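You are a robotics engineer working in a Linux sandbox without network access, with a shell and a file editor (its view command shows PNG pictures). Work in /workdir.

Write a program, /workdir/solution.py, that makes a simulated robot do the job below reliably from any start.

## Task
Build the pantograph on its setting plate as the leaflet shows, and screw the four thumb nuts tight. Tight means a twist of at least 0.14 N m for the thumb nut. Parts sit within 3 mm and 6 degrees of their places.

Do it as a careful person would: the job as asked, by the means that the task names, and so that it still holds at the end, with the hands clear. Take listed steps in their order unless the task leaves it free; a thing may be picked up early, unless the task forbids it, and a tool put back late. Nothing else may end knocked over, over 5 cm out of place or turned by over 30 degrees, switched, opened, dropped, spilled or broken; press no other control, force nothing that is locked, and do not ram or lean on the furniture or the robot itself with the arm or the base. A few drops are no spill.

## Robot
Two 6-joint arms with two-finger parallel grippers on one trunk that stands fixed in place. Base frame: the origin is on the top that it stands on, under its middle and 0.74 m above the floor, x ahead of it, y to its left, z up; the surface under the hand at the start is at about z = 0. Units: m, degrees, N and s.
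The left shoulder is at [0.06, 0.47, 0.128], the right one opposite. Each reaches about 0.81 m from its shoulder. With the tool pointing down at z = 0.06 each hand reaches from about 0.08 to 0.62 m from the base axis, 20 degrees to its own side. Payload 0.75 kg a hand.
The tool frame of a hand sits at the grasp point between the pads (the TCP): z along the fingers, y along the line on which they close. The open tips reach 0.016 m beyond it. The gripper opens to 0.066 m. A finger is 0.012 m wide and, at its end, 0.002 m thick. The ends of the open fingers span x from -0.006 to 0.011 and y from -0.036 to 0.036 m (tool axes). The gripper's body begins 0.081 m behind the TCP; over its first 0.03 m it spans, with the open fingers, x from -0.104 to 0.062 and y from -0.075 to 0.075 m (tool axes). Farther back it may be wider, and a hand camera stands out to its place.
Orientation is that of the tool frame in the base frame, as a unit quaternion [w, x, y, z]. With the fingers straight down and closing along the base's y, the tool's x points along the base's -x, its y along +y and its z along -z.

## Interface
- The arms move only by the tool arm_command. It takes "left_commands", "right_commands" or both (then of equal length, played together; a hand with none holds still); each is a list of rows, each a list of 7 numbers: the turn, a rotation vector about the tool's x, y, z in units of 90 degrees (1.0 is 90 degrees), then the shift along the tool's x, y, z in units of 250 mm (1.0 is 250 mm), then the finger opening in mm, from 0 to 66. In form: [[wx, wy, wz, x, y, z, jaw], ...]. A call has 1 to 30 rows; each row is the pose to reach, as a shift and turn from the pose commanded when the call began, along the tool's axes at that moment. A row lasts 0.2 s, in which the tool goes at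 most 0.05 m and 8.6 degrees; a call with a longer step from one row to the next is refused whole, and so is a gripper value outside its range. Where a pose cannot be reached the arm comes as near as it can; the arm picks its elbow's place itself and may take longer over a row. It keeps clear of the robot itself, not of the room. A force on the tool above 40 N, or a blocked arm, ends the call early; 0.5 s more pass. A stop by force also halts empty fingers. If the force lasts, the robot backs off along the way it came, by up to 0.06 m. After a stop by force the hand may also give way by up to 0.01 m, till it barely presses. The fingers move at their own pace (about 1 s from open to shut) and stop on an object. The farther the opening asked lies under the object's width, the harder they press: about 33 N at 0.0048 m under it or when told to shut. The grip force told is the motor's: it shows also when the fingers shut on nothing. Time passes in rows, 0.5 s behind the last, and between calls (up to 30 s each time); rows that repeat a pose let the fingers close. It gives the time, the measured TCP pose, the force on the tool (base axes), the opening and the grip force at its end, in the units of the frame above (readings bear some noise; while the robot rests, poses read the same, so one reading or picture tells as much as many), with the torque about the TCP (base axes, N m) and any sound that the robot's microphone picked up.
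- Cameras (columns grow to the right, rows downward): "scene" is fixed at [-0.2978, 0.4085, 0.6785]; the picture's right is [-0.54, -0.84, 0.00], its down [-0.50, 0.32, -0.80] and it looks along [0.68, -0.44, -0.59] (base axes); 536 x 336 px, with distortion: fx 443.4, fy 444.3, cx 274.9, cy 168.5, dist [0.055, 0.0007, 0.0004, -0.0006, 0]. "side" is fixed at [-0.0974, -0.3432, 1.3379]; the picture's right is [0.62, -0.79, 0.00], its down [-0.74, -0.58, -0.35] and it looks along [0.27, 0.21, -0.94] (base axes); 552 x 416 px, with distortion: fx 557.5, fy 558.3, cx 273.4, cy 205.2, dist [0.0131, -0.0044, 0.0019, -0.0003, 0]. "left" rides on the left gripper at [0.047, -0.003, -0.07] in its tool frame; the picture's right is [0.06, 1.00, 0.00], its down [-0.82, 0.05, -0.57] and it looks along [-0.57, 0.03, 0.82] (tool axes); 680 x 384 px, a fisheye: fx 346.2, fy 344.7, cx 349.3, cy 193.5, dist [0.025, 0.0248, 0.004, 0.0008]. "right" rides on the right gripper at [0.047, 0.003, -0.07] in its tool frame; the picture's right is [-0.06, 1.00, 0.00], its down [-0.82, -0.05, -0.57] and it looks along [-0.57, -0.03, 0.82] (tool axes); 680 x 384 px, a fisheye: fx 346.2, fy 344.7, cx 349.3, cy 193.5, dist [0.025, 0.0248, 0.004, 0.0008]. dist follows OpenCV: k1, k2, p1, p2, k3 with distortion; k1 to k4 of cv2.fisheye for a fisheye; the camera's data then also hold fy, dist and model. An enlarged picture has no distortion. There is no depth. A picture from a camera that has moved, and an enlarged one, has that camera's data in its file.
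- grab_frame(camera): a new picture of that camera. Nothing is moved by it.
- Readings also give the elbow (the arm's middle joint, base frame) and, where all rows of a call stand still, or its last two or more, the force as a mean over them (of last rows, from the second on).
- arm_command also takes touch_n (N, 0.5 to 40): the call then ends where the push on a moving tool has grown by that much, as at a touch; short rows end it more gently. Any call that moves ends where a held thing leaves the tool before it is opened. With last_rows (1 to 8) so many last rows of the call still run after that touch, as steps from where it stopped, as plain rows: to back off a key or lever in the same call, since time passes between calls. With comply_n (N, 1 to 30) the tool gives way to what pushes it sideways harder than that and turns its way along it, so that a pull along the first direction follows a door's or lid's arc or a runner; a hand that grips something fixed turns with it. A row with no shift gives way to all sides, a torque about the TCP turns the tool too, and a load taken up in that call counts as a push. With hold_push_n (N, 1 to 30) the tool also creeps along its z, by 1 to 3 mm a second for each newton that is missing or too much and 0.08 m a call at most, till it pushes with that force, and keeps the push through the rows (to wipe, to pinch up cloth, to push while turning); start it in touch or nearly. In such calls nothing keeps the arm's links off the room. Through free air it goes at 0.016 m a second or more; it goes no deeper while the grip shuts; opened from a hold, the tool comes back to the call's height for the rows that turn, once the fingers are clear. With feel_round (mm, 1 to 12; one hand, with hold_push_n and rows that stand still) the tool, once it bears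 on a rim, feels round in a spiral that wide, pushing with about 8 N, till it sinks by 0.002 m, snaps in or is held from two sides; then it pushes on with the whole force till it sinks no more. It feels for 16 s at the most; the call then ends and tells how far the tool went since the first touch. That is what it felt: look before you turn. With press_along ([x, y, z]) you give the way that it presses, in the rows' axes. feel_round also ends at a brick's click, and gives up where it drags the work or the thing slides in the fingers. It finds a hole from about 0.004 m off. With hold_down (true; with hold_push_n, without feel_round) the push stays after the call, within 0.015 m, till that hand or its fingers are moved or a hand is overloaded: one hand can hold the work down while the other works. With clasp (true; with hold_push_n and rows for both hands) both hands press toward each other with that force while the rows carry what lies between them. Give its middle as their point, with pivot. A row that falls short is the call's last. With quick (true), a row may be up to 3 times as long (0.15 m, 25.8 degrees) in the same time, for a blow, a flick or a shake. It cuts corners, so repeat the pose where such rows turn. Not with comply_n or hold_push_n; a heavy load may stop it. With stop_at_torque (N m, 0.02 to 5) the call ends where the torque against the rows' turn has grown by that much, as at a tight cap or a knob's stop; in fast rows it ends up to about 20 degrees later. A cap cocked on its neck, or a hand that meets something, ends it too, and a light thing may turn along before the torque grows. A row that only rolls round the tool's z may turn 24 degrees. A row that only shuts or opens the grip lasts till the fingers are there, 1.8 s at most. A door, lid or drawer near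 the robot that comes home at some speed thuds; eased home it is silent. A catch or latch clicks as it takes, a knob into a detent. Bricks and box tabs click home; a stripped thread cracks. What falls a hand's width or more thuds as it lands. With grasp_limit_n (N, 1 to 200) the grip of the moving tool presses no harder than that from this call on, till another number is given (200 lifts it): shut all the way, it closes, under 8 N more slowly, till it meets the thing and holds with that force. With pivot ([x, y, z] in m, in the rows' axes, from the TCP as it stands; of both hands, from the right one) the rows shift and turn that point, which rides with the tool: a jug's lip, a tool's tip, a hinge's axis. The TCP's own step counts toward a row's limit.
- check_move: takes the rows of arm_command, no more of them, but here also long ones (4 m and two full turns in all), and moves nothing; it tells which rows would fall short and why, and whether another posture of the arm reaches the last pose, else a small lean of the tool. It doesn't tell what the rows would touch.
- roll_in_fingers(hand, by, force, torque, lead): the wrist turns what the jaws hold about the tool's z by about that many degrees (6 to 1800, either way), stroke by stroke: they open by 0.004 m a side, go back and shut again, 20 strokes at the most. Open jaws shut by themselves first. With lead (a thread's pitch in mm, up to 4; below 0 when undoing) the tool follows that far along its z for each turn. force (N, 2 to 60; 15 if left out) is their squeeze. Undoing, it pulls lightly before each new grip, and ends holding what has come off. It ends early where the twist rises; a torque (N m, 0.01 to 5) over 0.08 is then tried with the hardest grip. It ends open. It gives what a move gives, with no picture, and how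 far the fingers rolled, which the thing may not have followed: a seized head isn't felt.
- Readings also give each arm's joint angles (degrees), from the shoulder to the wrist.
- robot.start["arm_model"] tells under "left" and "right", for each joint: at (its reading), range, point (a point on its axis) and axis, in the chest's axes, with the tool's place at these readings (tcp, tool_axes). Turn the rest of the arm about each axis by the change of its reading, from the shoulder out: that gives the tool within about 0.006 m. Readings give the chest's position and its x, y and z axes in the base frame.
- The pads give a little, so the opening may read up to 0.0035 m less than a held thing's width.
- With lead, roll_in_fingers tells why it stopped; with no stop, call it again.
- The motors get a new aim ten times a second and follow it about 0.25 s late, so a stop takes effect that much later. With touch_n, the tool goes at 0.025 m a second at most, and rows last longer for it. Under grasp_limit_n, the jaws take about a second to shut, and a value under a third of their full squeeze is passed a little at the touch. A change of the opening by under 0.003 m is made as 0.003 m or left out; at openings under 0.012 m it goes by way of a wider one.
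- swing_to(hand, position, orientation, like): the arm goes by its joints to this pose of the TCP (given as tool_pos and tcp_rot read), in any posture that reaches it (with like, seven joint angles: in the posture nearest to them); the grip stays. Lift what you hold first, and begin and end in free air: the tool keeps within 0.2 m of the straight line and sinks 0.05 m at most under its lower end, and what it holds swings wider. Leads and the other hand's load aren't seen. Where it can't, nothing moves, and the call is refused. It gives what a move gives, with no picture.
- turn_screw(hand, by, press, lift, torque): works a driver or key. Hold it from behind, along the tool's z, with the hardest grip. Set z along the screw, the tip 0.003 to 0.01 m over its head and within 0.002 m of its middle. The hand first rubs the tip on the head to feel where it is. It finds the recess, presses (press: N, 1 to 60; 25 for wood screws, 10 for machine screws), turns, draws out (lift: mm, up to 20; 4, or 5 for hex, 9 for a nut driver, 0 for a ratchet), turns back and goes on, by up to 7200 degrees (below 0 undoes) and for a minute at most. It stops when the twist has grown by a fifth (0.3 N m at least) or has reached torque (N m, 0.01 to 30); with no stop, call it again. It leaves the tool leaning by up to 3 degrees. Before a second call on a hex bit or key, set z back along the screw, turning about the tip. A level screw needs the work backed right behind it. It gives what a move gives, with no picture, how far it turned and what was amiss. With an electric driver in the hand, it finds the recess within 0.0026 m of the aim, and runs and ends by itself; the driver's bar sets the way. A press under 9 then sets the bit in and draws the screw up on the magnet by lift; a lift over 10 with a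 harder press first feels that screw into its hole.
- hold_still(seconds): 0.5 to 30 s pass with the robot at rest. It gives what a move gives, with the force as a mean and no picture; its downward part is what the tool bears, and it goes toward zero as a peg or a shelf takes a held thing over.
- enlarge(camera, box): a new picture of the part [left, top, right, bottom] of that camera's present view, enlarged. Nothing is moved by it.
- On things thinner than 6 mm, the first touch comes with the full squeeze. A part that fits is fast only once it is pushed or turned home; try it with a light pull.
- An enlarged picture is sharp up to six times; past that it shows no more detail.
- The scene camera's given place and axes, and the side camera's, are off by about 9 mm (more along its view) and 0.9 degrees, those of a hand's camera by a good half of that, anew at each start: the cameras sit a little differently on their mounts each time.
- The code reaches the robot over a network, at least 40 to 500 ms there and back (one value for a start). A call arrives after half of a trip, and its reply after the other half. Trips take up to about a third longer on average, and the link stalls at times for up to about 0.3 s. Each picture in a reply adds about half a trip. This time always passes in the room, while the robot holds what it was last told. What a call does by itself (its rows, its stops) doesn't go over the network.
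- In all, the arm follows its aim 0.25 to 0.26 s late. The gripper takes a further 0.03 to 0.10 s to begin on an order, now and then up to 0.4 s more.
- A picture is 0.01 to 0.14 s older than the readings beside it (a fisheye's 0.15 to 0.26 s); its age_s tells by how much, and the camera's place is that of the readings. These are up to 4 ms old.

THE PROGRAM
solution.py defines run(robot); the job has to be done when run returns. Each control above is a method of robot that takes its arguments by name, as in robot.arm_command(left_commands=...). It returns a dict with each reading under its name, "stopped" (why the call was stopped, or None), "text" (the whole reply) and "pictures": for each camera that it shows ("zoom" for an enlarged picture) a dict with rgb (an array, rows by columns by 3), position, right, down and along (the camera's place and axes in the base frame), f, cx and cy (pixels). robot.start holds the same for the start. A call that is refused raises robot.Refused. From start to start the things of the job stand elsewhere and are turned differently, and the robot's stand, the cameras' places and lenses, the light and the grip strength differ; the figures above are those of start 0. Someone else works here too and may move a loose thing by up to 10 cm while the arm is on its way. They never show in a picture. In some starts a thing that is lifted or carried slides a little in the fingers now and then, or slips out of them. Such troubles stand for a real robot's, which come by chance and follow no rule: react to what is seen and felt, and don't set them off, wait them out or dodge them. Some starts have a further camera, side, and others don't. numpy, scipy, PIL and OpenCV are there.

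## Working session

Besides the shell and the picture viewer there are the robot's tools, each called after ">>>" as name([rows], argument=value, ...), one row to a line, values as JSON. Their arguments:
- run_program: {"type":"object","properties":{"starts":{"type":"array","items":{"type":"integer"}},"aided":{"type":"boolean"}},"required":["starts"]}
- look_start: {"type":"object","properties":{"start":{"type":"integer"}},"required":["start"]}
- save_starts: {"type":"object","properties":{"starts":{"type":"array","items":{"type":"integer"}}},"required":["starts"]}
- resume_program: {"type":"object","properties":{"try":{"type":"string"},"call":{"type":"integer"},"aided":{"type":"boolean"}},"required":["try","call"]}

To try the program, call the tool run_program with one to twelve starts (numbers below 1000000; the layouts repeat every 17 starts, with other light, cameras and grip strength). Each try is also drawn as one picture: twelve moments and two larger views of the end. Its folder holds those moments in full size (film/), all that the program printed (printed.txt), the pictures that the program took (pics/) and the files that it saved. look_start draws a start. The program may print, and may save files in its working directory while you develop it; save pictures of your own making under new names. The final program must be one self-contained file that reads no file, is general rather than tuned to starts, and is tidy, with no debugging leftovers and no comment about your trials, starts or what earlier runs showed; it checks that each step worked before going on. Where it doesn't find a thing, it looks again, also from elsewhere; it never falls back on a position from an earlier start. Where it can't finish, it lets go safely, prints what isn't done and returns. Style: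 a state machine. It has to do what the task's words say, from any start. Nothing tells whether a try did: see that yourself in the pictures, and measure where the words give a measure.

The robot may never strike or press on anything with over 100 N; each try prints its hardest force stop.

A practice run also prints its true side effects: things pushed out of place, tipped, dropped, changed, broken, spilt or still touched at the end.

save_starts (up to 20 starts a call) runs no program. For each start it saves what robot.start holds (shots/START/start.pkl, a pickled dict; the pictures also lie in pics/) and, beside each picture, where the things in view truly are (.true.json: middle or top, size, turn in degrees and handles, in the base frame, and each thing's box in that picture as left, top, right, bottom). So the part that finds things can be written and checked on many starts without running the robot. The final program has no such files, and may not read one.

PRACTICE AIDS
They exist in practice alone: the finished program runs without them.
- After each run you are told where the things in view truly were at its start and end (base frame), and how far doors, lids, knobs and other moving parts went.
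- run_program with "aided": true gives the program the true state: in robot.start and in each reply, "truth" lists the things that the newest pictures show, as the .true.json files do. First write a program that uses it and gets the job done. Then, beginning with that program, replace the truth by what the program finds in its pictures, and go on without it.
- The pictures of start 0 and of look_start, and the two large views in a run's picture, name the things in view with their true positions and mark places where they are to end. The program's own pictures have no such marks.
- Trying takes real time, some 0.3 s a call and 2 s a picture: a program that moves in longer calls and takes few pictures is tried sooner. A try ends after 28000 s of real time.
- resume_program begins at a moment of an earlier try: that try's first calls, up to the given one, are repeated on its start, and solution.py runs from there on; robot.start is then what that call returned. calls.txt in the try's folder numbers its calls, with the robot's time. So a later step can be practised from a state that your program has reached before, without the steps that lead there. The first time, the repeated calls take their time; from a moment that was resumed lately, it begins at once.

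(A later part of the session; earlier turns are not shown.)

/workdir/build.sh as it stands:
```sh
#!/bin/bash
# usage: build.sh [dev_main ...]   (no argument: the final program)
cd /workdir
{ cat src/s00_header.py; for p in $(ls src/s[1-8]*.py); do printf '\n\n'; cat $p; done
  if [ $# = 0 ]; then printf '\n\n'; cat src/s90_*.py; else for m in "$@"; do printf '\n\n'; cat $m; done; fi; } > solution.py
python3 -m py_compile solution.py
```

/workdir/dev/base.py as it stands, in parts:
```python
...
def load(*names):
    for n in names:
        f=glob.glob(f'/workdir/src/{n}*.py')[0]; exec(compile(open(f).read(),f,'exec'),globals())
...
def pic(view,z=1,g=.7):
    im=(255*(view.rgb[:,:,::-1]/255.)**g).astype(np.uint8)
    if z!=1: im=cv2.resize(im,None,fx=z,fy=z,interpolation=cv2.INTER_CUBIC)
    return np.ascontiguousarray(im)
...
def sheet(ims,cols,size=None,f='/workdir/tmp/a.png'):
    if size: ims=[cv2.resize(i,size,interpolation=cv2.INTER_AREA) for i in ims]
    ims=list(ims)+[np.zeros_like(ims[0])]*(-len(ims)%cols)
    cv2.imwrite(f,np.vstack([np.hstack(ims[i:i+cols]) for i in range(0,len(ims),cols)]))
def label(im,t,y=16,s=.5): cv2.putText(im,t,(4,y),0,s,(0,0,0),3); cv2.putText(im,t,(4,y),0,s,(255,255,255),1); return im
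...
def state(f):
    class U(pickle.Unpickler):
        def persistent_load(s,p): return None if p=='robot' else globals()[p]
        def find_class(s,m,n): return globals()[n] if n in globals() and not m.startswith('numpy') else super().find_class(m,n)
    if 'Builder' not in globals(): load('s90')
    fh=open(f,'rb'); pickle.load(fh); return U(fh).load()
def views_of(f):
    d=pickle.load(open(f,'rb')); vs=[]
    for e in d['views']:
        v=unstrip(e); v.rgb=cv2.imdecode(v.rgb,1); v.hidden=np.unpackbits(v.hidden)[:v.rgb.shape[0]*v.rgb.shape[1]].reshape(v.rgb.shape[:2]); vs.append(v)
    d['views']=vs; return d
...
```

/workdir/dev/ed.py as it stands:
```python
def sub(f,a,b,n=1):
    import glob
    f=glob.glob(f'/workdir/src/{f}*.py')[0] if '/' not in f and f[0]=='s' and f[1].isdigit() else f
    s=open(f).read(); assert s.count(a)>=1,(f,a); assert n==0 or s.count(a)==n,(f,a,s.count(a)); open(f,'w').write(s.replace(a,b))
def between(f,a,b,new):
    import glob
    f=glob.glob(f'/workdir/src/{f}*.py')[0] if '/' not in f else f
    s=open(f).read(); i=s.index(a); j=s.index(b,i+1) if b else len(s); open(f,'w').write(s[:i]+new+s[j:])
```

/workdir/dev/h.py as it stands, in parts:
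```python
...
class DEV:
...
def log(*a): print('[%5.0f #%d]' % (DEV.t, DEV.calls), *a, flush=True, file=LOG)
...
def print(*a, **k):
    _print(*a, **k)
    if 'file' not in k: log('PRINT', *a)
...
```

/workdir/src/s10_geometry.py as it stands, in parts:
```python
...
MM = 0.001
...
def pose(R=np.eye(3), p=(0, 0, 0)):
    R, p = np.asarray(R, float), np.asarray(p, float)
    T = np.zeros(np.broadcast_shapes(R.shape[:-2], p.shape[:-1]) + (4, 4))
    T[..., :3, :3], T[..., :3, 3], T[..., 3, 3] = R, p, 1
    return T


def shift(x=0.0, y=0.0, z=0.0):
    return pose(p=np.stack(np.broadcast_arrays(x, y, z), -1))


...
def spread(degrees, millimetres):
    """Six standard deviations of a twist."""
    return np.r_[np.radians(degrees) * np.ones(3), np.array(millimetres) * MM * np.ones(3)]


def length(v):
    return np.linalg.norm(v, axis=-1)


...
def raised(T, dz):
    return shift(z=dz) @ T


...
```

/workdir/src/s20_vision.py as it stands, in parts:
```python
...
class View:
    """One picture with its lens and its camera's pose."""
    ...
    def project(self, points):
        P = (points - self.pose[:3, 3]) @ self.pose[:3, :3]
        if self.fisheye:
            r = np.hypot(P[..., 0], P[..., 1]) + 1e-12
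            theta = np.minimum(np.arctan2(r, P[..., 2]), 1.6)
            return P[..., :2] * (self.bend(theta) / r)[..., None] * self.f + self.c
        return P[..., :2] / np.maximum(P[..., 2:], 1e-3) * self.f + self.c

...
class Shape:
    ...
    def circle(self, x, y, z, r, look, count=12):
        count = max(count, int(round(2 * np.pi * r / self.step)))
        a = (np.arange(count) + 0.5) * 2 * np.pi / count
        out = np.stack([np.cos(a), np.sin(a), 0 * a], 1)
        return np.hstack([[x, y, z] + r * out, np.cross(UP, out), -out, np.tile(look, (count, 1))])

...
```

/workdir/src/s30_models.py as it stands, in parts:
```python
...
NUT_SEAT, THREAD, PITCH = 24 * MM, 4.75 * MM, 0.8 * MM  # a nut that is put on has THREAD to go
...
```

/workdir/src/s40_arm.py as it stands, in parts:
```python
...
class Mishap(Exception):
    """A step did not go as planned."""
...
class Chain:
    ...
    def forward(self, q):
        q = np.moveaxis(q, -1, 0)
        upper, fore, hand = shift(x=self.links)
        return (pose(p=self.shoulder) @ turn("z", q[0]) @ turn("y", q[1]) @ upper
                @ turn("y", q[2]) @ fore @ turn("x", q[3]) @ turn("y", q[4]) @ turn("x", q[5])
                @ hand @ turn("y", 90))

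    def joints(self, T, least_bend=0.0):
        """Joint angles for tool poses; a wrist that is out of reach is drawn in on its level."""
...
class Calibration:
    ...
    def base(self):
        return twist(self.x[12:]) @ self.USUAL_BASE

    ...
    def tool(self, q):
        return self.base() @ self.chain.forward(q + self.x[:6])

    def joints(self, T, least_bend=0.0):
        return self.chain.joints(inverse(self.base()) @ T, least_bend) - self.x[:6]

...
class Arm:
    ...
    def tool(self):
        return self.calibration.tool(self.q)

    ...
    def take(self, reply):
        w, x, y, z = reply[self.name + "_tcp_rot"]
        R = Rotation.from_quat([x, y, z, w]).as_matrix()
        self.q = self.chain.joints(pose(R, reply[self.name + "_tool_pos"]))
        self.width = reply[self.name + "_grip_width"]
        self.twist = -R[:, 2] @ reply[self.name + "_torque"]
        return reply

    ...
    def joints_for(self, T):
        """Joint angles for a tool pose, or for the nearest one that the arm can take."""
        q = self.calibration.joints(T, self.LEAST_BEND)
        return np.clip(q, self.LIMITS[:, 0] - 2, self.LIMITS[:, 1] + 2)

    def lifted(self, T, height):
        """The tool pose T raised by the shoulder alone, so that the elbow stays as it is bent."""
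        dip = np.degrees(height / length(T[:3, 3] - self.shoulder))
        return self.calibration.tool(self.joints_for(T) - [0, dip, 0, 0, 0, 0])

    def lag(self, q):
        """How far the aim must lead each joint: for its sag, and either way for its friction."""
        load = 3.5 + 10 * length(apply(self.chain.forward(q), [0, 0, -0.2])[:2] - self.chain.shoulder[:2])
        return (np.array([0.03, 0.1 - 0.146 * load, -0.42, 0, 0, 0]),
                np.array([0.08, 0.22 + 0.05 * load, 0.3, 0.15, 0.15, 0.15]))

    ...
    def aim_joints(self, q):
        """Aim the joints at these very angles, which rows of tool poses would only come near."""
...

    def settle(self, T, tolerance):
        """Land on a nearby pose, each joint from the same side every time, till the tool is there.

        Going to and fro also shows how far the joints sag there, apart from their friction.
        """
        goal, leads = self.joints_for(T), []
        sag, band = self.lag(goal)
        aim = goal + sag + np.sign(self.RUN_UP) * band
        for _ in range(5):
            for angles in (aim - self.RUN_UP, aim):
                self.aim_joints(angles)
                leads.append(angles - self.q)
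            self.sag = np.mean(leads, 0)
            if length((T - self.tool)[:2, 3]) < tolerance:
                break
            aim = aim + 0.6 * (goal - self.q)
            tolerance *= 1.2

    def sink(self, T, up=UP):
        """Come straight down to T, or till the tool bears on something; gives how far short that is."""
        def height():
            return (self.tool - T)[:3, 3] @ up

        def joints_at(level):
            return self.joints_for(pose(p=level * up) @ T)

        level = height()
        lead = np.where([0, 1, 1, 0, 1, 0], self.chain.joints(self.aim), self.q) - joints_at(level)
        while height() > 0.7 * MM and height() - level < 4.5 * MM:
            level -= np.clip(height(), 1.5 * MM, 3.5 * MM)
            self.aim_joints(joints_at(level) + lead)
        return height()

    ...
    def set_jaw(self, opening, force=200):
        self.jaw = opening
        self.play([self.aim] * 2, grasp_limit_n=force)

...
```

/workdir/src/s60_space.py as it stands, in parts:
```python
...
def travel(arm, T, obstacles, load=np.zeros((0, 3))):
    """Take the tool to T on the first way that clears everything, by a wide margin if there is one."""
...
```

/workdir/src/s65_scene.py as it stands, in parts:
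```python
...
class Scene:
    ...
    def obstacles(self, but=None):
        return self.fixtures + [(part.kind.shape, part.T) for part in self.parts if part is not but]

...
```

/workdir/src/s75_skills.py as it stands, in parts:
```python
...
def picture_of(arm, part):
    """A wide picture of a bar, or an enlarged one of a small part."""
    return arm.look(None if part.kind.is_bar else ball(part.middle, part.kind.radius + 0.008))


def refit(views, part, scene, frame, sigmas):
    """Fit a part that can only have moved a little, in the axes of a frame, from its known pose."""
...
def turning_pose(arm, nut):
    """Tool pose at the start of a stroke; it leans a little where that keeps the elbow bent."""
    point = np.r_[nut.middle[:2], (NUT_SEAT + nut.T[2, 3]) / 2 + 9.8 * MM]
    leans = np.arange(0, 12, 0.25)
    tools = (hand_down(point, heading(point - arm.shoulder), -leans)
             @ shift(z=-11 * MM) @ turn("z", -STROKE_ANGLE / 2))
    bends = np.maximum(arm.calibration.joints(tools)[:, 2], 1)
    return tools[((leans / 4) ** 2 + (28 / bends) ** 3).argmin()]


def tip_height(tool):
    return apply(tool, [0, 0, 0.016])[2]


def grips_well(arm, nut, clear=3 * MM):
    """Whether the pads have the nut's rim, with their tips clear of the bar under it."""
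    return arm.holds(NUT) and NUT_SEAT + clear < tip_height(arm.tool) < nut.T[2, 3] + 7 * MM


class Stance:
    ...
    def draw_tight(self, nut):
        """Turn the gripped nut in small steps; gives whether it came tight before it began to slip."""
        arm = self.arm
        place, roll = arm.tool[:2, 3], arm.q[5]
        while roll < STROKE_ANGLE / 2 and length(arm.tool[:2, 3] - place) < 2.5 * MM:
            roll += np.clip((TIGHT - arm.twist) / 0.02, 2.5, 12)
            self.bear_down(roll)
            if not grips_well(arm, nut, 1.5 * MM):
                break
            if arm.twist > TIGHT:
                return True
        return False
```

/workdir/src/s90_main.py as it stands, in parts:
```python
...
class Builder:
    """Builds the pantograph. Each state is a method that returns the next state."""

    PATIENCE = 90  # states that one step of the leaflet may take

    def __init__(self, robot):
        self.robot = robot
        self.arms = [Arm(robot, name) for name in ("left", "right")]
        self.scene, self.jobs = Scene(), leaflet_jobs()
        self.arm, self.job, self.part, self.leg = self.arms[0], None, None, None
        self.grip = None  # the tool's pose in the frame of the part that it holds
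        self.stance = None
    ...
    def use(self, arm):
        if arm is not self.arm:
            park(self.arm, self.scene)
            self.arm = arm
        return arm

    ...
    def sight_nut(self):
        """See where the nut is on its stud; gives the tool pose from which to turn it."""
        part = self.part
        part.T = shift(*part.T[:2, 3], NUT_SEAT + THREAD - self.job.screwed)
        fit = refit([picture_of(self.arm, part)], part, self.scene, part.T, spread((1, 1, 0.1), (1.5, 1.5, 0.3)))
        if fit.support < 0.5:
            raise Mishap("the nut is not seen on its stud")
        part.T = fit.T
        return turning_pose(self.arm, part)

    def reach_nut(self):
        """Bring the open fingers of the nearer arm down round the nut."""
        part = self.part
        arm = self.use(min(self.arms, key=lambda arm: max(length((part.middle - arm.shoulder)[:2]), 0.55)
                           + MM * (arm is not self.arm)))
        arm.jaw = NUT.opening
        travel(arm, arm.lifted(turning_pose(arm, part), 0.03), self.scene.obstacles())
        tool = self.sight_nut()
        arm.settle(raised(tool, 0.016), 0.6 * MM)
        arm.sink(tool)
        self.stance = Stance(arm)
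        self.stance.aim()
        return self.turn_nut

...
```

View /workdir/tmp/a.png

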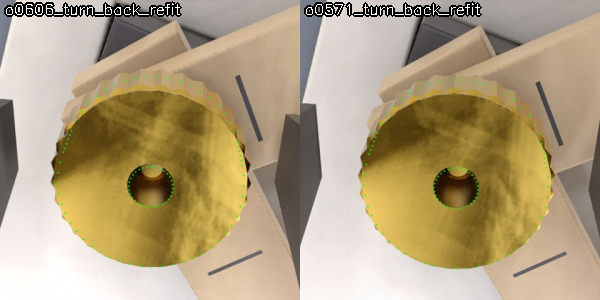

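```bash
cd /workdir && cat > dev/a24.py <<'E'
exec(open('/workdir/dev/base.py').read())
b=state('runs/039_start10/state_0545_reach_nut.pkl'); a=b.arms[0]
js=sorted(glob.glob('runs/042_start10/pics/*zoom.json'),key=lambda f:int(f.split('/')[-1].split('_')[0]))
fs=[f for f in sorted(glob.glob('runs/042_start10/v*.pkl')) if 'verify' not in f][:10]
for f,j in zip(fs,js):
    d=views_of(f); v=d['views'][0]; J=json.load(open(j))
    cam=a.chain.forward(v.q)@a.calibration.given_mount
    p=b.part; p.T=d['T']
    fit=refit([v],p,b.scene,p.T,spread((.3,.3,.1),(3,3,4)))
    print(f[-20:],v.q[:3], (J['position']-cam[:3,3])*1e3, 'tip %.1f'%((tip_height(a.calibration.tool(v.q))-NUT_SEAT)*1e3), fit.T[:3,3]*1e3, 'exp z %.1f'%(d['T'][2,3]*1e3),'%.2f'%fit.support)
E
python3 dev/a24.py; sed -n 564,576p runs/042_start10/calls.txt
```

```text
/v0550_reach_nut.pkl [-51.83 -28.    23.34] [-0.29  0.19 -0.24] tip 35.6 [84.04 -1.2  30.57] exp z 28.8 0.81
/v0571_turn_back.pkl [-51.65 -26.61  24.53] [ 0.13  0.16 -0.  ] tip 14.7 [83.66 -1.08 30.97] exp z 28.1 0.81
/v0582_turn_back.pkl [-51.6  -25.83  24.9 ] [-0.24  0.19  0.08] tip 4.8 [83.67 -0.63 29.09] exp z 28.1 0.84
/v0593_turn_back.pkl [-51.63 -25.66  24.66] [-0.2   0.08 -0.71] tip 4.3 [83.67 -0.92 28.56] exp z 27.4 0.84
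/v0606_turn_back.pkl [-51.64 -25.99  24.46] [-0.15  0.25  1.01] tip 8.7 [84.27 -1.48 30.14] exp z 26.7 0.79
/v0617_reach_nut.pkl [-51.73 -29.36  25.81] [-0.11 -0.06 -0.22] tip 36.3 [83.92 -1.34 28.89] exp z 26.7 0.81
/v0636_turn_back.pkl [-51.75 -26.3   25.48] [-0.4   0.06 -0.19] tip 6.5 [83.69 -0.31 27.25] exp z 26.1 0.80
/v0676_turn_back.pkl [-51.75 -26.52  25.66] [-0.48  0.01 -0.09] tip 7.8 [84.17 -0.61 26.69] exp z 25.4 0.77
/v0689_turn_back.pkl [-51.79 -26.41  25.86] [ 0.05  0.05 -0.29] tip 5.6 [84.22 -1.08 25.73] exp z 24.7 0.82
/v0700_turn_back.pkl [-51.69 -26.4   25.41] [-0.03 -0.08  1.31] tip 7.9 [83.76 -0.67 26.04] exp z 24.1 0.75
564 851.6 s swing_to
565 852.8 s arm_command
566 853.7 s swing_to
567 858.4 s swing_to
568 859.3 s swing_to
569 860.1 s swing_to
570 860.9 s swing_to
571 861.0 s enlarge
572 862.8 s arm_command
573 863.6 s swing_to
574 864.4 s swing_to
575 865.6 s arm_command
576 866.5 s swing_to
```

```bash
cd /workdir && cat > dev/x.py <<'E'
def test(b):
    a = b.use(b.arms[0]); a.jaw = .05; nut = b.part; nut.T = shift(*nut.T[:3, 3]); tp = turning_pose(a, nut)
    travel(a, shift(-.03, .03) @ raised(tp, .04), b.scene.obstacles(nut))
    q0 = a.calibration.joints(a.lifted(tp, .04)); out = []
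    def rd():
        L = DEV.last; return (np.delete(L['left_joint angles'], 2) - a.chain.zeros) * a.chain.signs
    for j2 in (45, 35, 28, 22, 16, 10):
        d = j2 - q0[2]; q = q0 + d * np.array([0, -.49, 1, 0, -.51, 0]); aim = q + a.lag(q)[0]
        a.aim_joints(aim); b.robot.hold_still(seconds=.5); a.take(DEV.last)
        log('POSE', j2, 'aim', aim, 'read', rd(), 'elbow', DEV.last['left_elbow'])
        out.append((a.q, DEV.last['left_elbow'], b.robot.grab_frame(camera='scene')['pictures']['scene']))
        refit([picture_of(a, nut)], nut, b.scene, nut.T, spread((1, 1, 0.1), (4, 4, 3)))
        if j2 in (45, 28, 22):
            for k in range(6):
                if k % 3 == 2: a.set_jaw(.05)
                else: a.aim_joints(aim)
                log('   ', 'cmd' if k % 3 == 2 else 'swing', (rd() - aim)[1:5], 'z %.1f' % (a.tool[2, 3] * 1e3), DEV.last['left_contact_force'])
    pickle.dump(out, open('out.pkl', 'wb'))
Builder.test = test; DEV.first = 'test'
E
./build.sh src/s90_main.py dev/h.py dev/x.py
```

```text
(no output)
```

>>> resume_program(try="039_start10", call=545)

```text
start 10: the program ran to its end; ended at 865 s after 46 calls; force stops 0; side effects: none; picture: runs/043_start10/film.png
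truly, at the start (base frame, m): long bar middle [0.373, 0.336, 0.035], turned -5.0 degrees; short bar middle [0.365, 0.241, 0.035], turned -5.0 degrees; pencil bar middle [0.434, 0.275, 0.041], turned -5.0 degrees; short bar middle [0.378, 0.384, 0.035], turned -5.0 degrees; joint post middle [0.249, -0.425, 0.011], turned 10.0 degrees; joint post middle [0.252, -0.188, 0.028], turned -133.0 degrees; joint post middle [0.428, -0.402, 0.028], turned 95.0 degrees; joint post middle [0.453, -0.356, 0.028], turned -25.0 degrees; thumb nut middle [0.133, -0.3, 0.006], turned 21.0 degrees; thumb nut middle [0.217, -0.289, 0.015], turned 75.0 degrees; thumb nut middle [0.171, -0.142, 0.01], turned -63.0 degrees; thumb nut middle [0.183, -0.2, 0.015], turned 153.0 degrees; setting plate middle [0.343, 0.007, 0.026], turned -95.0 degrees; pantograph board middle [0.343, 0.007, 0.016], turned -95.0 degrees; pantograph leaflet middle [0.61, -0.005, 0.133], turned -94.0 degrees
truly, at the end (base frame, m): long bar middle [0.35, 0.082, 0.035], turned -47.0 degrees; short bar middle [0.298, -0.027, 0.035], turned -47.0 degrees; pencil bar middle [0.337, -0.068, 0.05], turned -143.0 degrees; short bar middle [0.305, 0.049, 0.042], turned -143.0 degrees; joint post middle [0.337, -0.067, 0.034], turned 84.0 degrees; joint post middle [0.426, 0.0, 0.034], turned -93.0 degrees; joint post middle [0.35, 0.082, 0.034], turned 175.0 degrees; joint post middle [0.26, 0.015, 0.034], turned -5.0 degrees; thumb nut middle [0.133, -0.3, 0.006], turned 21.0 degrees; thumb nut middle [0.426, 0.0, 0.056], turned 42.0 degrees; thumb nut middle [0.171, -0.142, 0.01], turned -63.0 degrees; thumb nut middle [0.337, -0.067, 0.056], turned 135.0 degrees; setting plate middle [0.343, 0.008, 0.026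], turned -95.0 degrees; pantograph board middle [0.343, 0.007, 0.016], turned -95.0 degrees; pantograph leaflet middle [0.61, -0.005, 0.133], turned -94.0 degrees
Not done: nut B, nut D, nut A
```

```bash
cd /workdir && ./lg 043 200 | cut -c8-; cat > dev/a28.py <<'E'
exec(open('/workdir/dev/base.py').read())
out=pickle.load(open('runs/043_start10/out.pkl','rb')); ims=[]
for q,e,p in out:
    v=View(p,pose(np.array([p[k] for k in('right','down','along')]).T,p['position'])); im=pic(v,2)
    uv=v.project(np.array([e]))[0]*2; cv2.circle(im,tuple(int(a) for a in uv),4,(0,0,255),-1); label(im,'%.0f'%q[2]); ims.append(im[60:560,100:700])
sheet(ims,3,(480,400))
E
python3 dev/a28.py
```

```text
545] restored /workdir/runs/042_start10/state_0545_reach_nut.pkl key (0, 0.2)
545] test nut B right w 65.1
551] POSE 45 aim [ -51.65 -41.06 44.58 -3.31 73.37 -157.38] read [ -51.72 -39.78 44.78 -3.36 73.38 -157.45] elbow [0.206, 0.2851, 0.324]
553] refit nut sup 0.87 n 93 moved [-0.39 -0.23 1.62] [0.17 0.08 0. ]
554] swing [ 1.28 0.2 -0.05 0. ] z 77.4 [6.9, -9.5, 2.3]
555] swing [ 1.28 0.2 -0.05 0. ] z 77.4 [6.0, -9.4, 2.0]
556] cmd [ 1.28 0.2 -0.05 0. ] z 77.4 [7.1, -10.3, 1.6]
557] swing [ 1.28 0.2 -0.05 0. ] z 77.4 [6.7, -9.3, 2.4]
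558] swing [ 1.28 0.2 -0.05 0. ] z 77.4 [6.8, -8.5, 1.8]
559] cmd [ 1.28 0.2 -0.05 0. ] z 77.4 [7.1, -9.2, 2.5]
561] POSE 35 aim [ -51.65 -36.19 34.58 -3.31 78.47 -157.38] read [ -51.72 -35.88 35.68 -3.36 78.18 -157.55] elbow [0.2139, 0.276, 0.3071]
563] refit nut sup 0.81 n 93 moved [-0.28 -0.36 0.55] [ 0.09 -0.14 0. ]
565] POSE 28 aim [ -51.65 -32.77 27.58 -3.31 82.04 -157.38] read [ -51.72 -32.18 28.18 -3.36 81.98 -157.35] elbow [0.2209, 0.2669, 0.2911]
567] refit nut sup 0.83 n 93 moved [ 0.11 -0.82 1.47] [-0.07 -0.06 -0. ]
568] swing [ 0.59 0.6 -0.05 -0.07] z 91.8 [-1.9, 1.5, 1.4]
569] swing [ 0.59 0.6 -0.05 -0.07] z 91.8 [-0.9, 1.4, 1.2]
570] cmd [ 0.59 0.6 -0.05 -0.07] z 91.8 [-0.8, 1.4, 2.1]
571] swing [ 0.59 0.6 -0.05 -0.07] z 91.8 [-0.6, 1.3, 1.4]
572] swing [ 0.59 0.6 -0.05 -0.07] z 91.8 [-2.5, 0.8, 1.1]
573] cmd [ 0.59 0.6 -0.05 -0.07] z 91.8 [-1.1, 0.5, 0.9]
575] POSE 22 aim [ -51.65 -29.84 21.58 -3.31 85.1 -157.38] read [ -51.72 -29.38 22.38 -3.36 84.98 -157.35] elbow [0.225, 0.261, 0.2777]
577] refit nut sup 0.80 n 93 moved [ 0.53 -1.33 1.41] [-0.03 0. -0. ]
578] swing [ 0.46 0.8 -0.05 -0.13] z 94.4 [-12.5, 15.2, -4.4]
579] swing [ 0.46 0.8 -0.05 -0.13] z 94.4 [-12.3, 15.9, -5.0]
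580] cmd [ 0.46 0.8 -0.05 -0.13] z 94.4 [-11.7, 16.4, -4.1]
581] swing [ 0.46 0.8 -0.05 -0.13] z 94.4 [-11.9, 15.2, -4.0]
582] swing [ 0.46 0.8 -0.05 -0.13] z 94.4 [-12.3, 15.7, -4.8]
583] cmd [ 0.46 0.8 -0.05 -0.13] z 94.4 [-12.3, 15.3, -4.1]
585] POSE 16 aim [ -51.65 -26.91 15.58 -3.31 88.16 -157.38] read [ -51.82 -26.38 16.28 -3.46 88.08 -157.45] elbow [0.229, 0.2549, 0.2641]
587] refit nut sup 0.83 n 93 moved [ 0.77 -4. 0.66] [-0.02 -0.01 -0. ]
589] POSE 10 aim [ -51.65 -23.97 9.58 -3.31 91.22 -157.38] read [ -51.82 -23.38 10.18 -3.46 91.18 -157.55] elbow [0.2341, 0.2489, 0.2491]
591] refit nut sup 0.82 n 93 moved [ 1.51 -7.01 -0.13] [-0.09 -0.16 -0. ]
591] PRINT Not done: nut B, nut D, nut A
591] end; cpu 2
```

View /workdir/tmp/a.png

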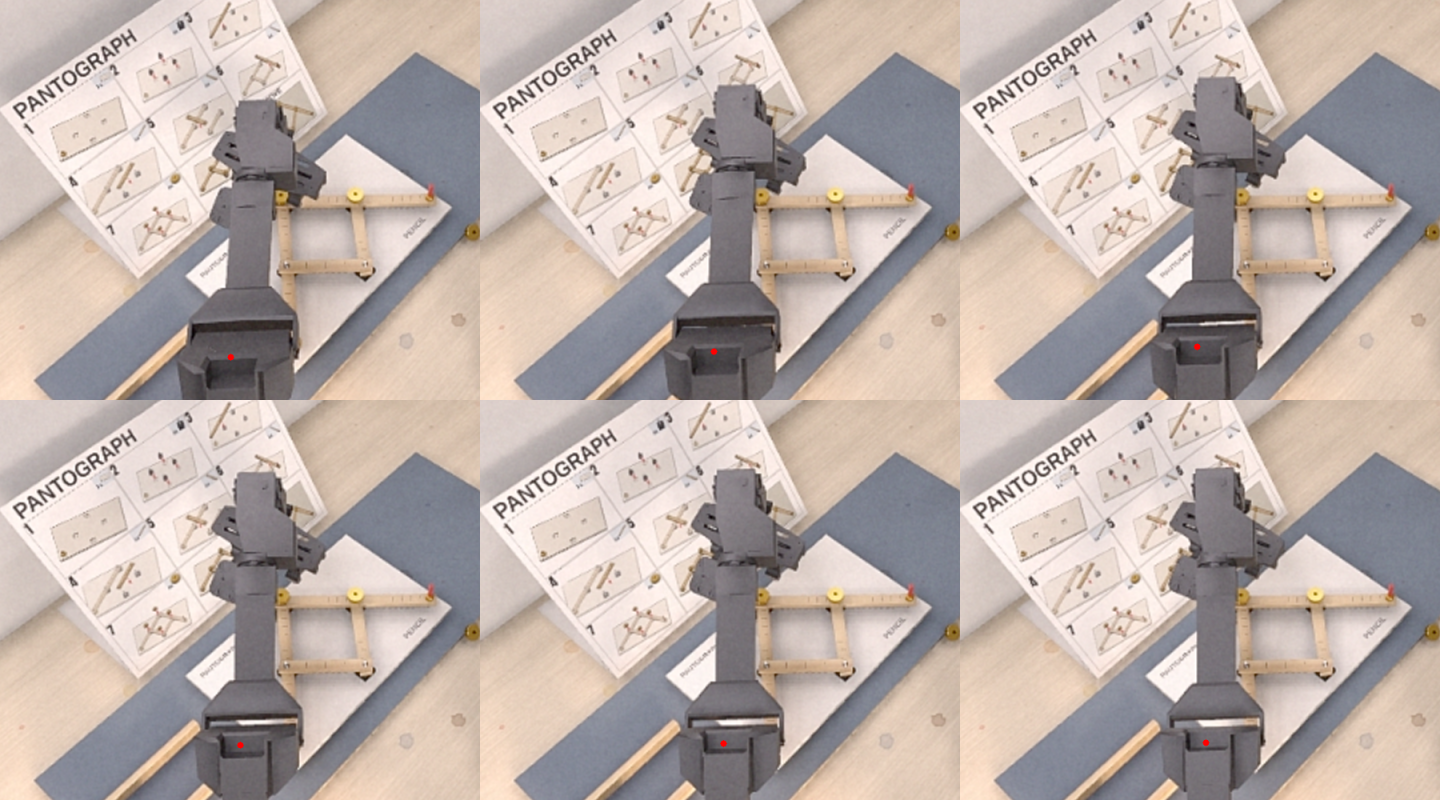

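```bash
cd /workdir && cat > /tmp/e.py <<'E'
exec(open('/workdir/dev/ed.py').read())
between('s40',"    def settle(self","    def sink(",'''    def settle(self, T, tolerance, least=1):
        """Land on a nearby pose, each joint from the same side every time, till the tool is there.

        Going to and fro more than once also shows how far the joints sag there, apart from friction.
        """
        goal, leads = self.joints_for(T), []
        sag, band = self.lag(goal)
        aim = goal + sag + np.sign(self.RUN_UP) * band
        for landing in range(1, 6):
            for angles in (aim - self.RUN_UP, aim):
                self.aim_joints(angles)
                leads.append(angles - self.q)
            if landing > 1:
                self.sag = np.mean(leads[2:], 0)
            if landing >= least and length((T - self.tool)[:2, 3]) < tolerance:
                break
            aim = aim + 0.6 * (goal - self.q)
            tolerance *= 1.2

''')
sub('s90',"arm.settle(raised(tool, 0.016), 0.6 * MM)","arm.settle(raised(tool, 0.016), 0.6 * MM, 2)")
sub('s90',"""        fit = refit([picture_of(self.arm, part)], part, self.scene, part.T, spread((1, 1, 0.1), (1.5, 1.5, 0.3)))
        if fit.support < 0.5:
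            raise Mishap("the nut is not seen on its stud")
        part.T = fit.T
        return turning_pose(self.arm, part)
""","""        view = picture_of(self.arm, part)
        for doubt, enough in ((0.3, 0.7), (3, 0.5)):
            fit = refit([view], part, self.scene, part.T, spread((1, 1, 0.1), (1.5, 1.5, doubt)))
            if fit.support > enough:
                part.T[:2, 3] = fit.T[:2, 3]
                return turning_pose(self.arm, part)
        raise Mishap("the nut is not seen on its stud")
""")
sub('s75',"/ 2 + 9.8 * MM]","/ 2 + 10.5 * MM]")
sub('s75',"nut.T[2, 3] + 7 * MM","nut.T[2, 3] + 7.5 * MM")
sub('s75',"grips_well(arm, nut, 1.5 * MM)","grips_well(arm, nut, 2.2 * MM)")
sub('s90',"PATIENCE = 90","PATIENCE = 120")
E
python3 /tmp/e.py && ./build.sh src/s90_main.py dev/h.py
```

```text
(no output)
```

>>> run_program(starts=[30,3,1,11])

```text
start 30: the program ran to its end; ended at 1692 s after 1072 calls; force stops 0; side effects: none; picture: runs/044_start30/film.png
truly, at the start (base frame, m): long bar middle [0.365, 0.305, 0.035], turned -3.0 degrees; short bar middle [0.361, 0.21, 0.035], turned -3.0 degrees; pencil bar middle [0.313, 0.26, 0.043], turned -7.0 degrees; short bar middle [0.368, 0.353, 0.035], turned -3.0 degrees; joint post middle [0.176, -0.193, 0.024], turned 39.0 degrees; joint post middle [0.514, -0.367, 0.011], turned -67.0 degrees; joint post middle [0.384, -0.237, 0.028], turned -73.0 degrees; joint post middle [0.458, -0.419, 0.028], turned 70.0 degrees; thumb nut middle [0.257, -0.274, 0.015], turned -169.0 degrees; thumb nut middle [0.186, -0.283, 0.015], turned 115.0 degrees; thumb nut middle [0.314, -0.258, 0.015], turned -57.0 degrees; thumb nut middle [0.366, -0.447, 0.011], turned -7.0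 degrees; setting plate middle [0.348, -0.024, 0.026], turned -93.0 degrees; pantograph board middle [0.348, -0.024, 0.016], turned -93.0 degrees; pantograph leaflet middle [0.622, -0.075, 0.133], turned -91.0 degrees
truly, at the end (base frame, m): long bar middle [0.352, 0.051, 0.035], turned -45.0 degrees; short bar middle [0.304, -0.06, 0.034], turned -45.0 degrees; pencil bar middle [0.344, -0.1, 0.05], turned -141.0 degrees; short bar middle [0.308, 0.015, 0.041], turned -141.0 degrees; joint post middle [0.344, -0.099, 0.034], turned -5.0 degrees; joint post middle [0.265, -0.02, 0.034], turned -95.0 degrees; joint post middle [0.431, -0.029, 0.034], turned -5.0 degrees; joint post middle [0.352, 0.051, 0.034], turned 175.0 degrees; thumb nut middle [0.431, -0.029, 0.051], turned -156.0 degrees; thumb nut middle [0.344, -0.099, 0.051], turned 120.0 degrees; thumb nut middle [0.265, -0.02, 0.051], turned -27.0 degrees; thumb nut middle [0.352, 0.051, 0.051], turned 21.0 degrees
pick: the nut is no longer where it was
The pantograph is built and its nuts are tight.

start 3: the program ran to its end; ended at 1564 s after 998 calls; force stops 0; side effects: none; picture: runs/044_start3/film.png
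truly, at the start (base frame, m): long bar middle [0.324, 0.316, 0.035], turned 3.0 degrees; short bar middle [0.328, 0.221, 0.035], turned 3.0 degrees; pencil bar middle [0.314, 0.268, 0.043], turned 3.0 degrees; short bar middle [0.322, 0.364, 0.035], turned 3.0 degrees; joint post middle [0.435, -0.392, 0.028], turned 90.0 degrees; joint post middle [0.199, -0.061, 0.028], turned 101.0 degrees; joint post middle [0.368, -0.337, 0.028], turned 115.0 degrees; joint post middle [0.419, -0.27, 0.028], turned 174.0 degrees; thumb nut middle [0.295, -0.384, 0.015], turned -36.0 degrees; thumb nut middle [0.158, -0.3, 0.006], turned 147.0 degrees; thumb nut middle [0.509, -0.264, 0.008], turned -67.0 degrees; thumb nut middle [0.354, -0.45, 0.006], turned 159.0 degrees; setting plate middle [0.338, -0.013, 0.026], turned -87.0 degrees; pantograph board middle [0.338, -0.013, 0.016], turned -87.0 degrees; pantograph leaflet middle [0.604, 0.007, 0.133], turned -87.0 degrees
truly, at the end (base frame, m): long bar middle [0.335, 0.062, 0.035], turned -40.0 degrees; short bar middle [0.298, -0.053, 0.034], turned -40.0 degrees; pencil bar middle [0.342, -0.089, 0.05], turned -135.0 degrees; short bar middle [0.295, 0.023, 0.041], turned -135.0 degrees; joint post middle [0.255, -0.017, 0.034], turned -179.0 degrees; joint post middle [0.421, -0.009, 0.034], turned 91.0 degrees; joint post middle [0.335, 0.062, 0.034], turned -180.0 degrees; joint post middle [0.342, -0.088, 0.034], turned -179.0 degrees; thumb nut middle [0.342, -0.088, 0.051], turned 0.0 degrees; thumb nut middle [0.255, -0.017, 0.051], turned 158.0 degrees; thumb nut middle [0.335, 0.062, 0.051], turned -53.0 degrees; thumb nut middle [0.421, -0.009, 0.051], turned 46.0 degrees
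pick: the nut is no longer where it was
The pantograph is built and its nuts are tight.

start 1: the program ran to its end; ended at 2583 s after 1365 calls; force stops 0; side effects: none; picture: runs/044_start1/film.png
truly, at the start (base frame, m): long bar middle [0.371, 0.296, 0.035], turned -4.0 degrees; short bar middle [0.365, 0.201, 0.035], turned -4.0 degrees; pencil bar middle [0.356, 0.249, 0.043], turned -4.0 degrees; short bar middle [0.374, 0.344, 0.035], turned -4.0 degrees; joint post middle [0.331, -0.354, 0.028], turned 119.0 degrees; joint post middle [0.401, -0.478, 0.011], turned 156.0 degrees; joint post middle [0.261, -0.251, 0.028], turned -21.0 degrees; joint post middle [0.38, -0.384, 0.028], turned -125.0 degrees; thumb nut middle [0.17, -0.375, 0.01], turned 27.0 degrees; thumb nut middle [0.19, -0.284, 0.015], turned 45.0 degrees; thumb nut middle [0.469, -0.392, 0.015], turned 122.0 degrees; thumb nut middle [0.448, -0.344, 0.015], turned -59.0 degrees; setting plate middle [0.35, -0.034, 0.026], turned -94.0 degrees; pantograph board middle [0.35, -0.034, 0.016], turned -94.0 degrees; pantograph leaflet middle [0.625, -0.135, 0.133], turned -94.0 degrees
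truly, at the end (base frame, m): long bar middle [0.354, 0.041, 0.035], turned -46.0 degrees; short bar middle [0.306, -0.069, 0.034], turned -46.0 degrees; pencil bar middle [0.344, -0.108, 0.05], turned -142.0 degrees; short bar middle [0.31, 0.006, 0.041], turned -141.0 degrees; joint post middle [0.355, 0.041, 0.034], turned 176.0 degrees; joint post middle [0.267, -0.028, 0.034], turned 84.0 degrees; joint post middle [0.433, -0.039, 0.034], turned -4.0 degrees; joint post middle [0.345, -0.108, 0.034], turned -94.0 degrees; thumb nut middle [0.267, -0.028, 0.051], turned 158.0 degrees; thumb nut middle [0.433, -0.039, 0.051], turned 39.0 degrees; thumb nut middle [0.345, -0.108, 0.051], turned -162.0 degrees; thumb nut middle [0.471, 0.003, 0.018], turned 25.0 degrees
pick: the post is no longer where it was
seat: the nut B does not go into its place
carry: the right arm stopped: stopped in row 5 (right hand): the held thing left the tool; the commanded pose is now the measured one
search: no nut to be seen
search: no nut to be seen
search: no nut to be seen
search: no nut to be seen
search: no nut to be seen
Not done: nut A

start 11: the program ran to its end; ended at 1538 s after 1034 calls; force stops 0; side effects: none; picture: runs/044_start11/film.png
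truly, at the start (base frame, m): long bar middle [0.335, 0.287, 0.035], turned 0.0 degrees; short bar middle [0.336, 0.192, 0.035], turned 0.0 degrees; pencil bar middle [0.324, 0.239, 0.043], turned 0.0 degrees; short bar middle [0.335, 0.335, 0.035], turned 0.0 degrees; joint post middle [0.505, -0.404, 0.024], turned -120.0 degrees; joint post middle [0.278, -0.258, 0.028], turned -133.0 degrees; joint post middle [0.255, -0.451, 0.028], turned -75.0 degrees; joint post middle [0.422, -0.489, 0.011], turned -179.0 degrees; thumb nut middle [0.195, -0.416, 0.015], turned -139.0 degrees; thumb nut middle [0.293, -0.407, 0.015], turned 151.0 degrees; thumb nut middle [0.206, -0.262, 0.015], turned -57.0 degrees; thumb nut middle [0.477, -0.458, 0.01], turned -123.0 degrees; setting plate middle [0.338, -0.043, 0.026], turned -90.0 degrees; pantograph board middle [0.338, -0.043, 0.016], turned -90.0 degrees; pantograph leaflet middle [0.61, -0.022, 0.133], turned -87.0 degrees
truly, at the end (base frame, m): long bar middle [0.338, 0.032, 0.035], turned -42.0 degrees; short bar middle [0.297, -0.082, 0.034], turned -42.0 degrees; pencil bar middle [0.339, -0.119, 0.05], turned -137.0 degrees; short bar middle [0.296, -0.006, 0.041], turned 43.0 degrees; joint post middle [0.339, -0.118, 0.034], turned -92.0 degrees; joint post middle [0.421, -0.043, 0.034], turned -91.0 degrees; joint post middle [0.338, 0.032, 0.034], turned -2.0 degrees; joint post middle [0.255, -0.044, 0.034], turned 88.0 degrees; thumb nut middle [0.338, 0.032, 0.051], turned 2.0 degrees; thumb nut middle [0.339, -0.118, 0.051], turned -169.0 degrees; thumb nut middle [0.255, -0.044, 0.051], turned -34.0 degrees; thumb nut middle [0.421, -0.043, 0.051], turned 9.0 degrees
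The pantograph is built and its nuts are tight.
```

```bash
cd /workdir; ./sm 044 330
```

```text
== 044_start1
#0 : find_plate survey#48
#59 post B: I.78 r5 P Ss V.75
#98 post A: I.75 r10 P Ss V.71
#138 post C: I.76 r0 P Ss V.70
#175 post D: I.72 r40 P.00 <#185 pick: the post is no longer where it was> I search#189 I.73 r40 P.59 down I.87 l0 P Ss V.63
#258 long bar: I.97 l0 P Ss V.93
#295 short bar D-C: I.97 l10 P Ss V.98
#331 short bar A-D: I.98 l0 P Ss V.96
#368 pencil bar: I.88 l0 P down I.87 r4 P Ss V.91
#443 nut C: I.83 r0 P Ss V.66 R........(53:0.28) V.81
#560 nut B: I.89 r5 P Sssssss <#635 seat: the nut B does not go into its place> put_away lower I.50 search#651 I.91 r5 P Ss V.83 R........(56:0.28) V.83
#810 nut D: I.89 r23 P Sss V.84 R........(41:0.29) V.88
#938 nut A: I.84 r35 P <#955 carry: the right arm stopped: stopped in row 5 (right hand): the held thing> search#956 <#1041 search: no nut to be seen> search#1042 <#1114 search: no nut to be seen> search#1115 <#1185 search: no nut to be seen> search#1186 <#1280 search: no nut to be seen> search#1281 <#1362 search: no nut to be s
== 044_start11
#0 : find_plate survey#48
#59 post B: I.80 r0 P Ss V.66
#93 post A: I.73 r0 P Ss V.63
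#131 post C: I.77 r28 P Ss V.66
#170 post D: I.83 r40 P down I.85 r0 P Ss V.65
#237 long bar: I.89 l0 P Ss V.92
#277 short bar D-C: I.91 l10 P Ss V.93
#315 short bar A-D: I.99 l0 P Ss V.76
#351 pencil bar: I.85 l0 P down I.87 r4 P Ss V.76
#423 nut C: I.45 search#430 I.91 r0 P Ss V.86 R........(85:0.28) V.82
#577 nut B: I.97 r39 P Ss V.83 R......... R.(85:0.29) V.82
#751 nut D: I.94 r0 P Ss V.84 R........(100:0.29) V.76
#891 nut A: I.89 r20 P Ss V.89 R........(76:0.28) V.81 retire <#1034 The pantograph is built and its nuts are tight.> END 1538s
== 044_start3
#0 : find_plate survey#48
#59 post B: I.78 r10 P Ss V.78
#98 post A: I.73 r10 P Ss V.80
#139 post C: I.82 r0 P Ss V.72
#173 post D: I.43 search#179 I.77 r0 P Ss V.69
#220 long bar: I.93 l0 P Ss V.92
#259 short bar D-C: I.92 l5 P Ss V.96
#295 short bar A-D: I.96 l1 P Ss V.94
#336 pencil bar: I.89 l0 P down I.87 r4 P Ss V.82
#409 nut C: I.89 r0 P Ss V.85 R........(97:0.29) V.78
#535 nut B: I.79 r40 P down I.83 r40 P.36 <#574 pick: the nut is no longer where it was> I.69 r40 P Ss V.84 R........(49:0.30) V.83
#741 nut D: I.92 r0 P Ss V.79 R........(59:0.30) V.84
#860 nut A: I.94 r8 P Ss V.91 R........(88:0.32) V.80 retire <#998 The pantograph is built and its nuts are tight.> END 1564s
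== 044_start30
#0 : find_plate survey#48
#63 post B: I.82 r5 P Ss V.75
#98 post A: I.75 r10 P Ss V.75
#135 post C: I.75 r29 P Ss V.70
#169 post D: I.76 r15 P down I.77 l50 P Ss V.74
#238 long bar: I.98 l0 P Ss V.94
#278 short bar D-C: I.99 l5 P Ss V.94
#315 short bar A-D: I.92 l0 P Ss V.88
#354 pencil bar: I.93 l0 P down I.81 r4 P Ss V.94
#428 nut C: I.91 r0 P Ss V.86 R........(66:0.28) V.75
#545 nut B: I.90 r5 P Ss V.80 R............(48:0.08).(25:0.31) V.80
#760 nut D: I.51 search#766 I.88 r0 P Ss V.83 R..........(93:0.38) V.71
#920 nut A: I.80 r40 P.46 <#929 pick: the nut is no longer where it was> I.87 r40 P Ss V.88 R........(102:0.28) V.73 retire <#1072 The pantograph is built and its nuts are tight.> END 1692s
```

```bash
cd /workdir && ./lg 044_start1/ 170 2>/dev/null| awk '/#560\]/{f=1} /#67[0-9]\]/{f=0} f' | grep -v -E "(post|bar) \[" | cut -c8- | head -64; R=runs/044_start1; H=240 ./mont $R/o05[6-9]* $R/o06[0-5]*
```

```text
(no output)
```

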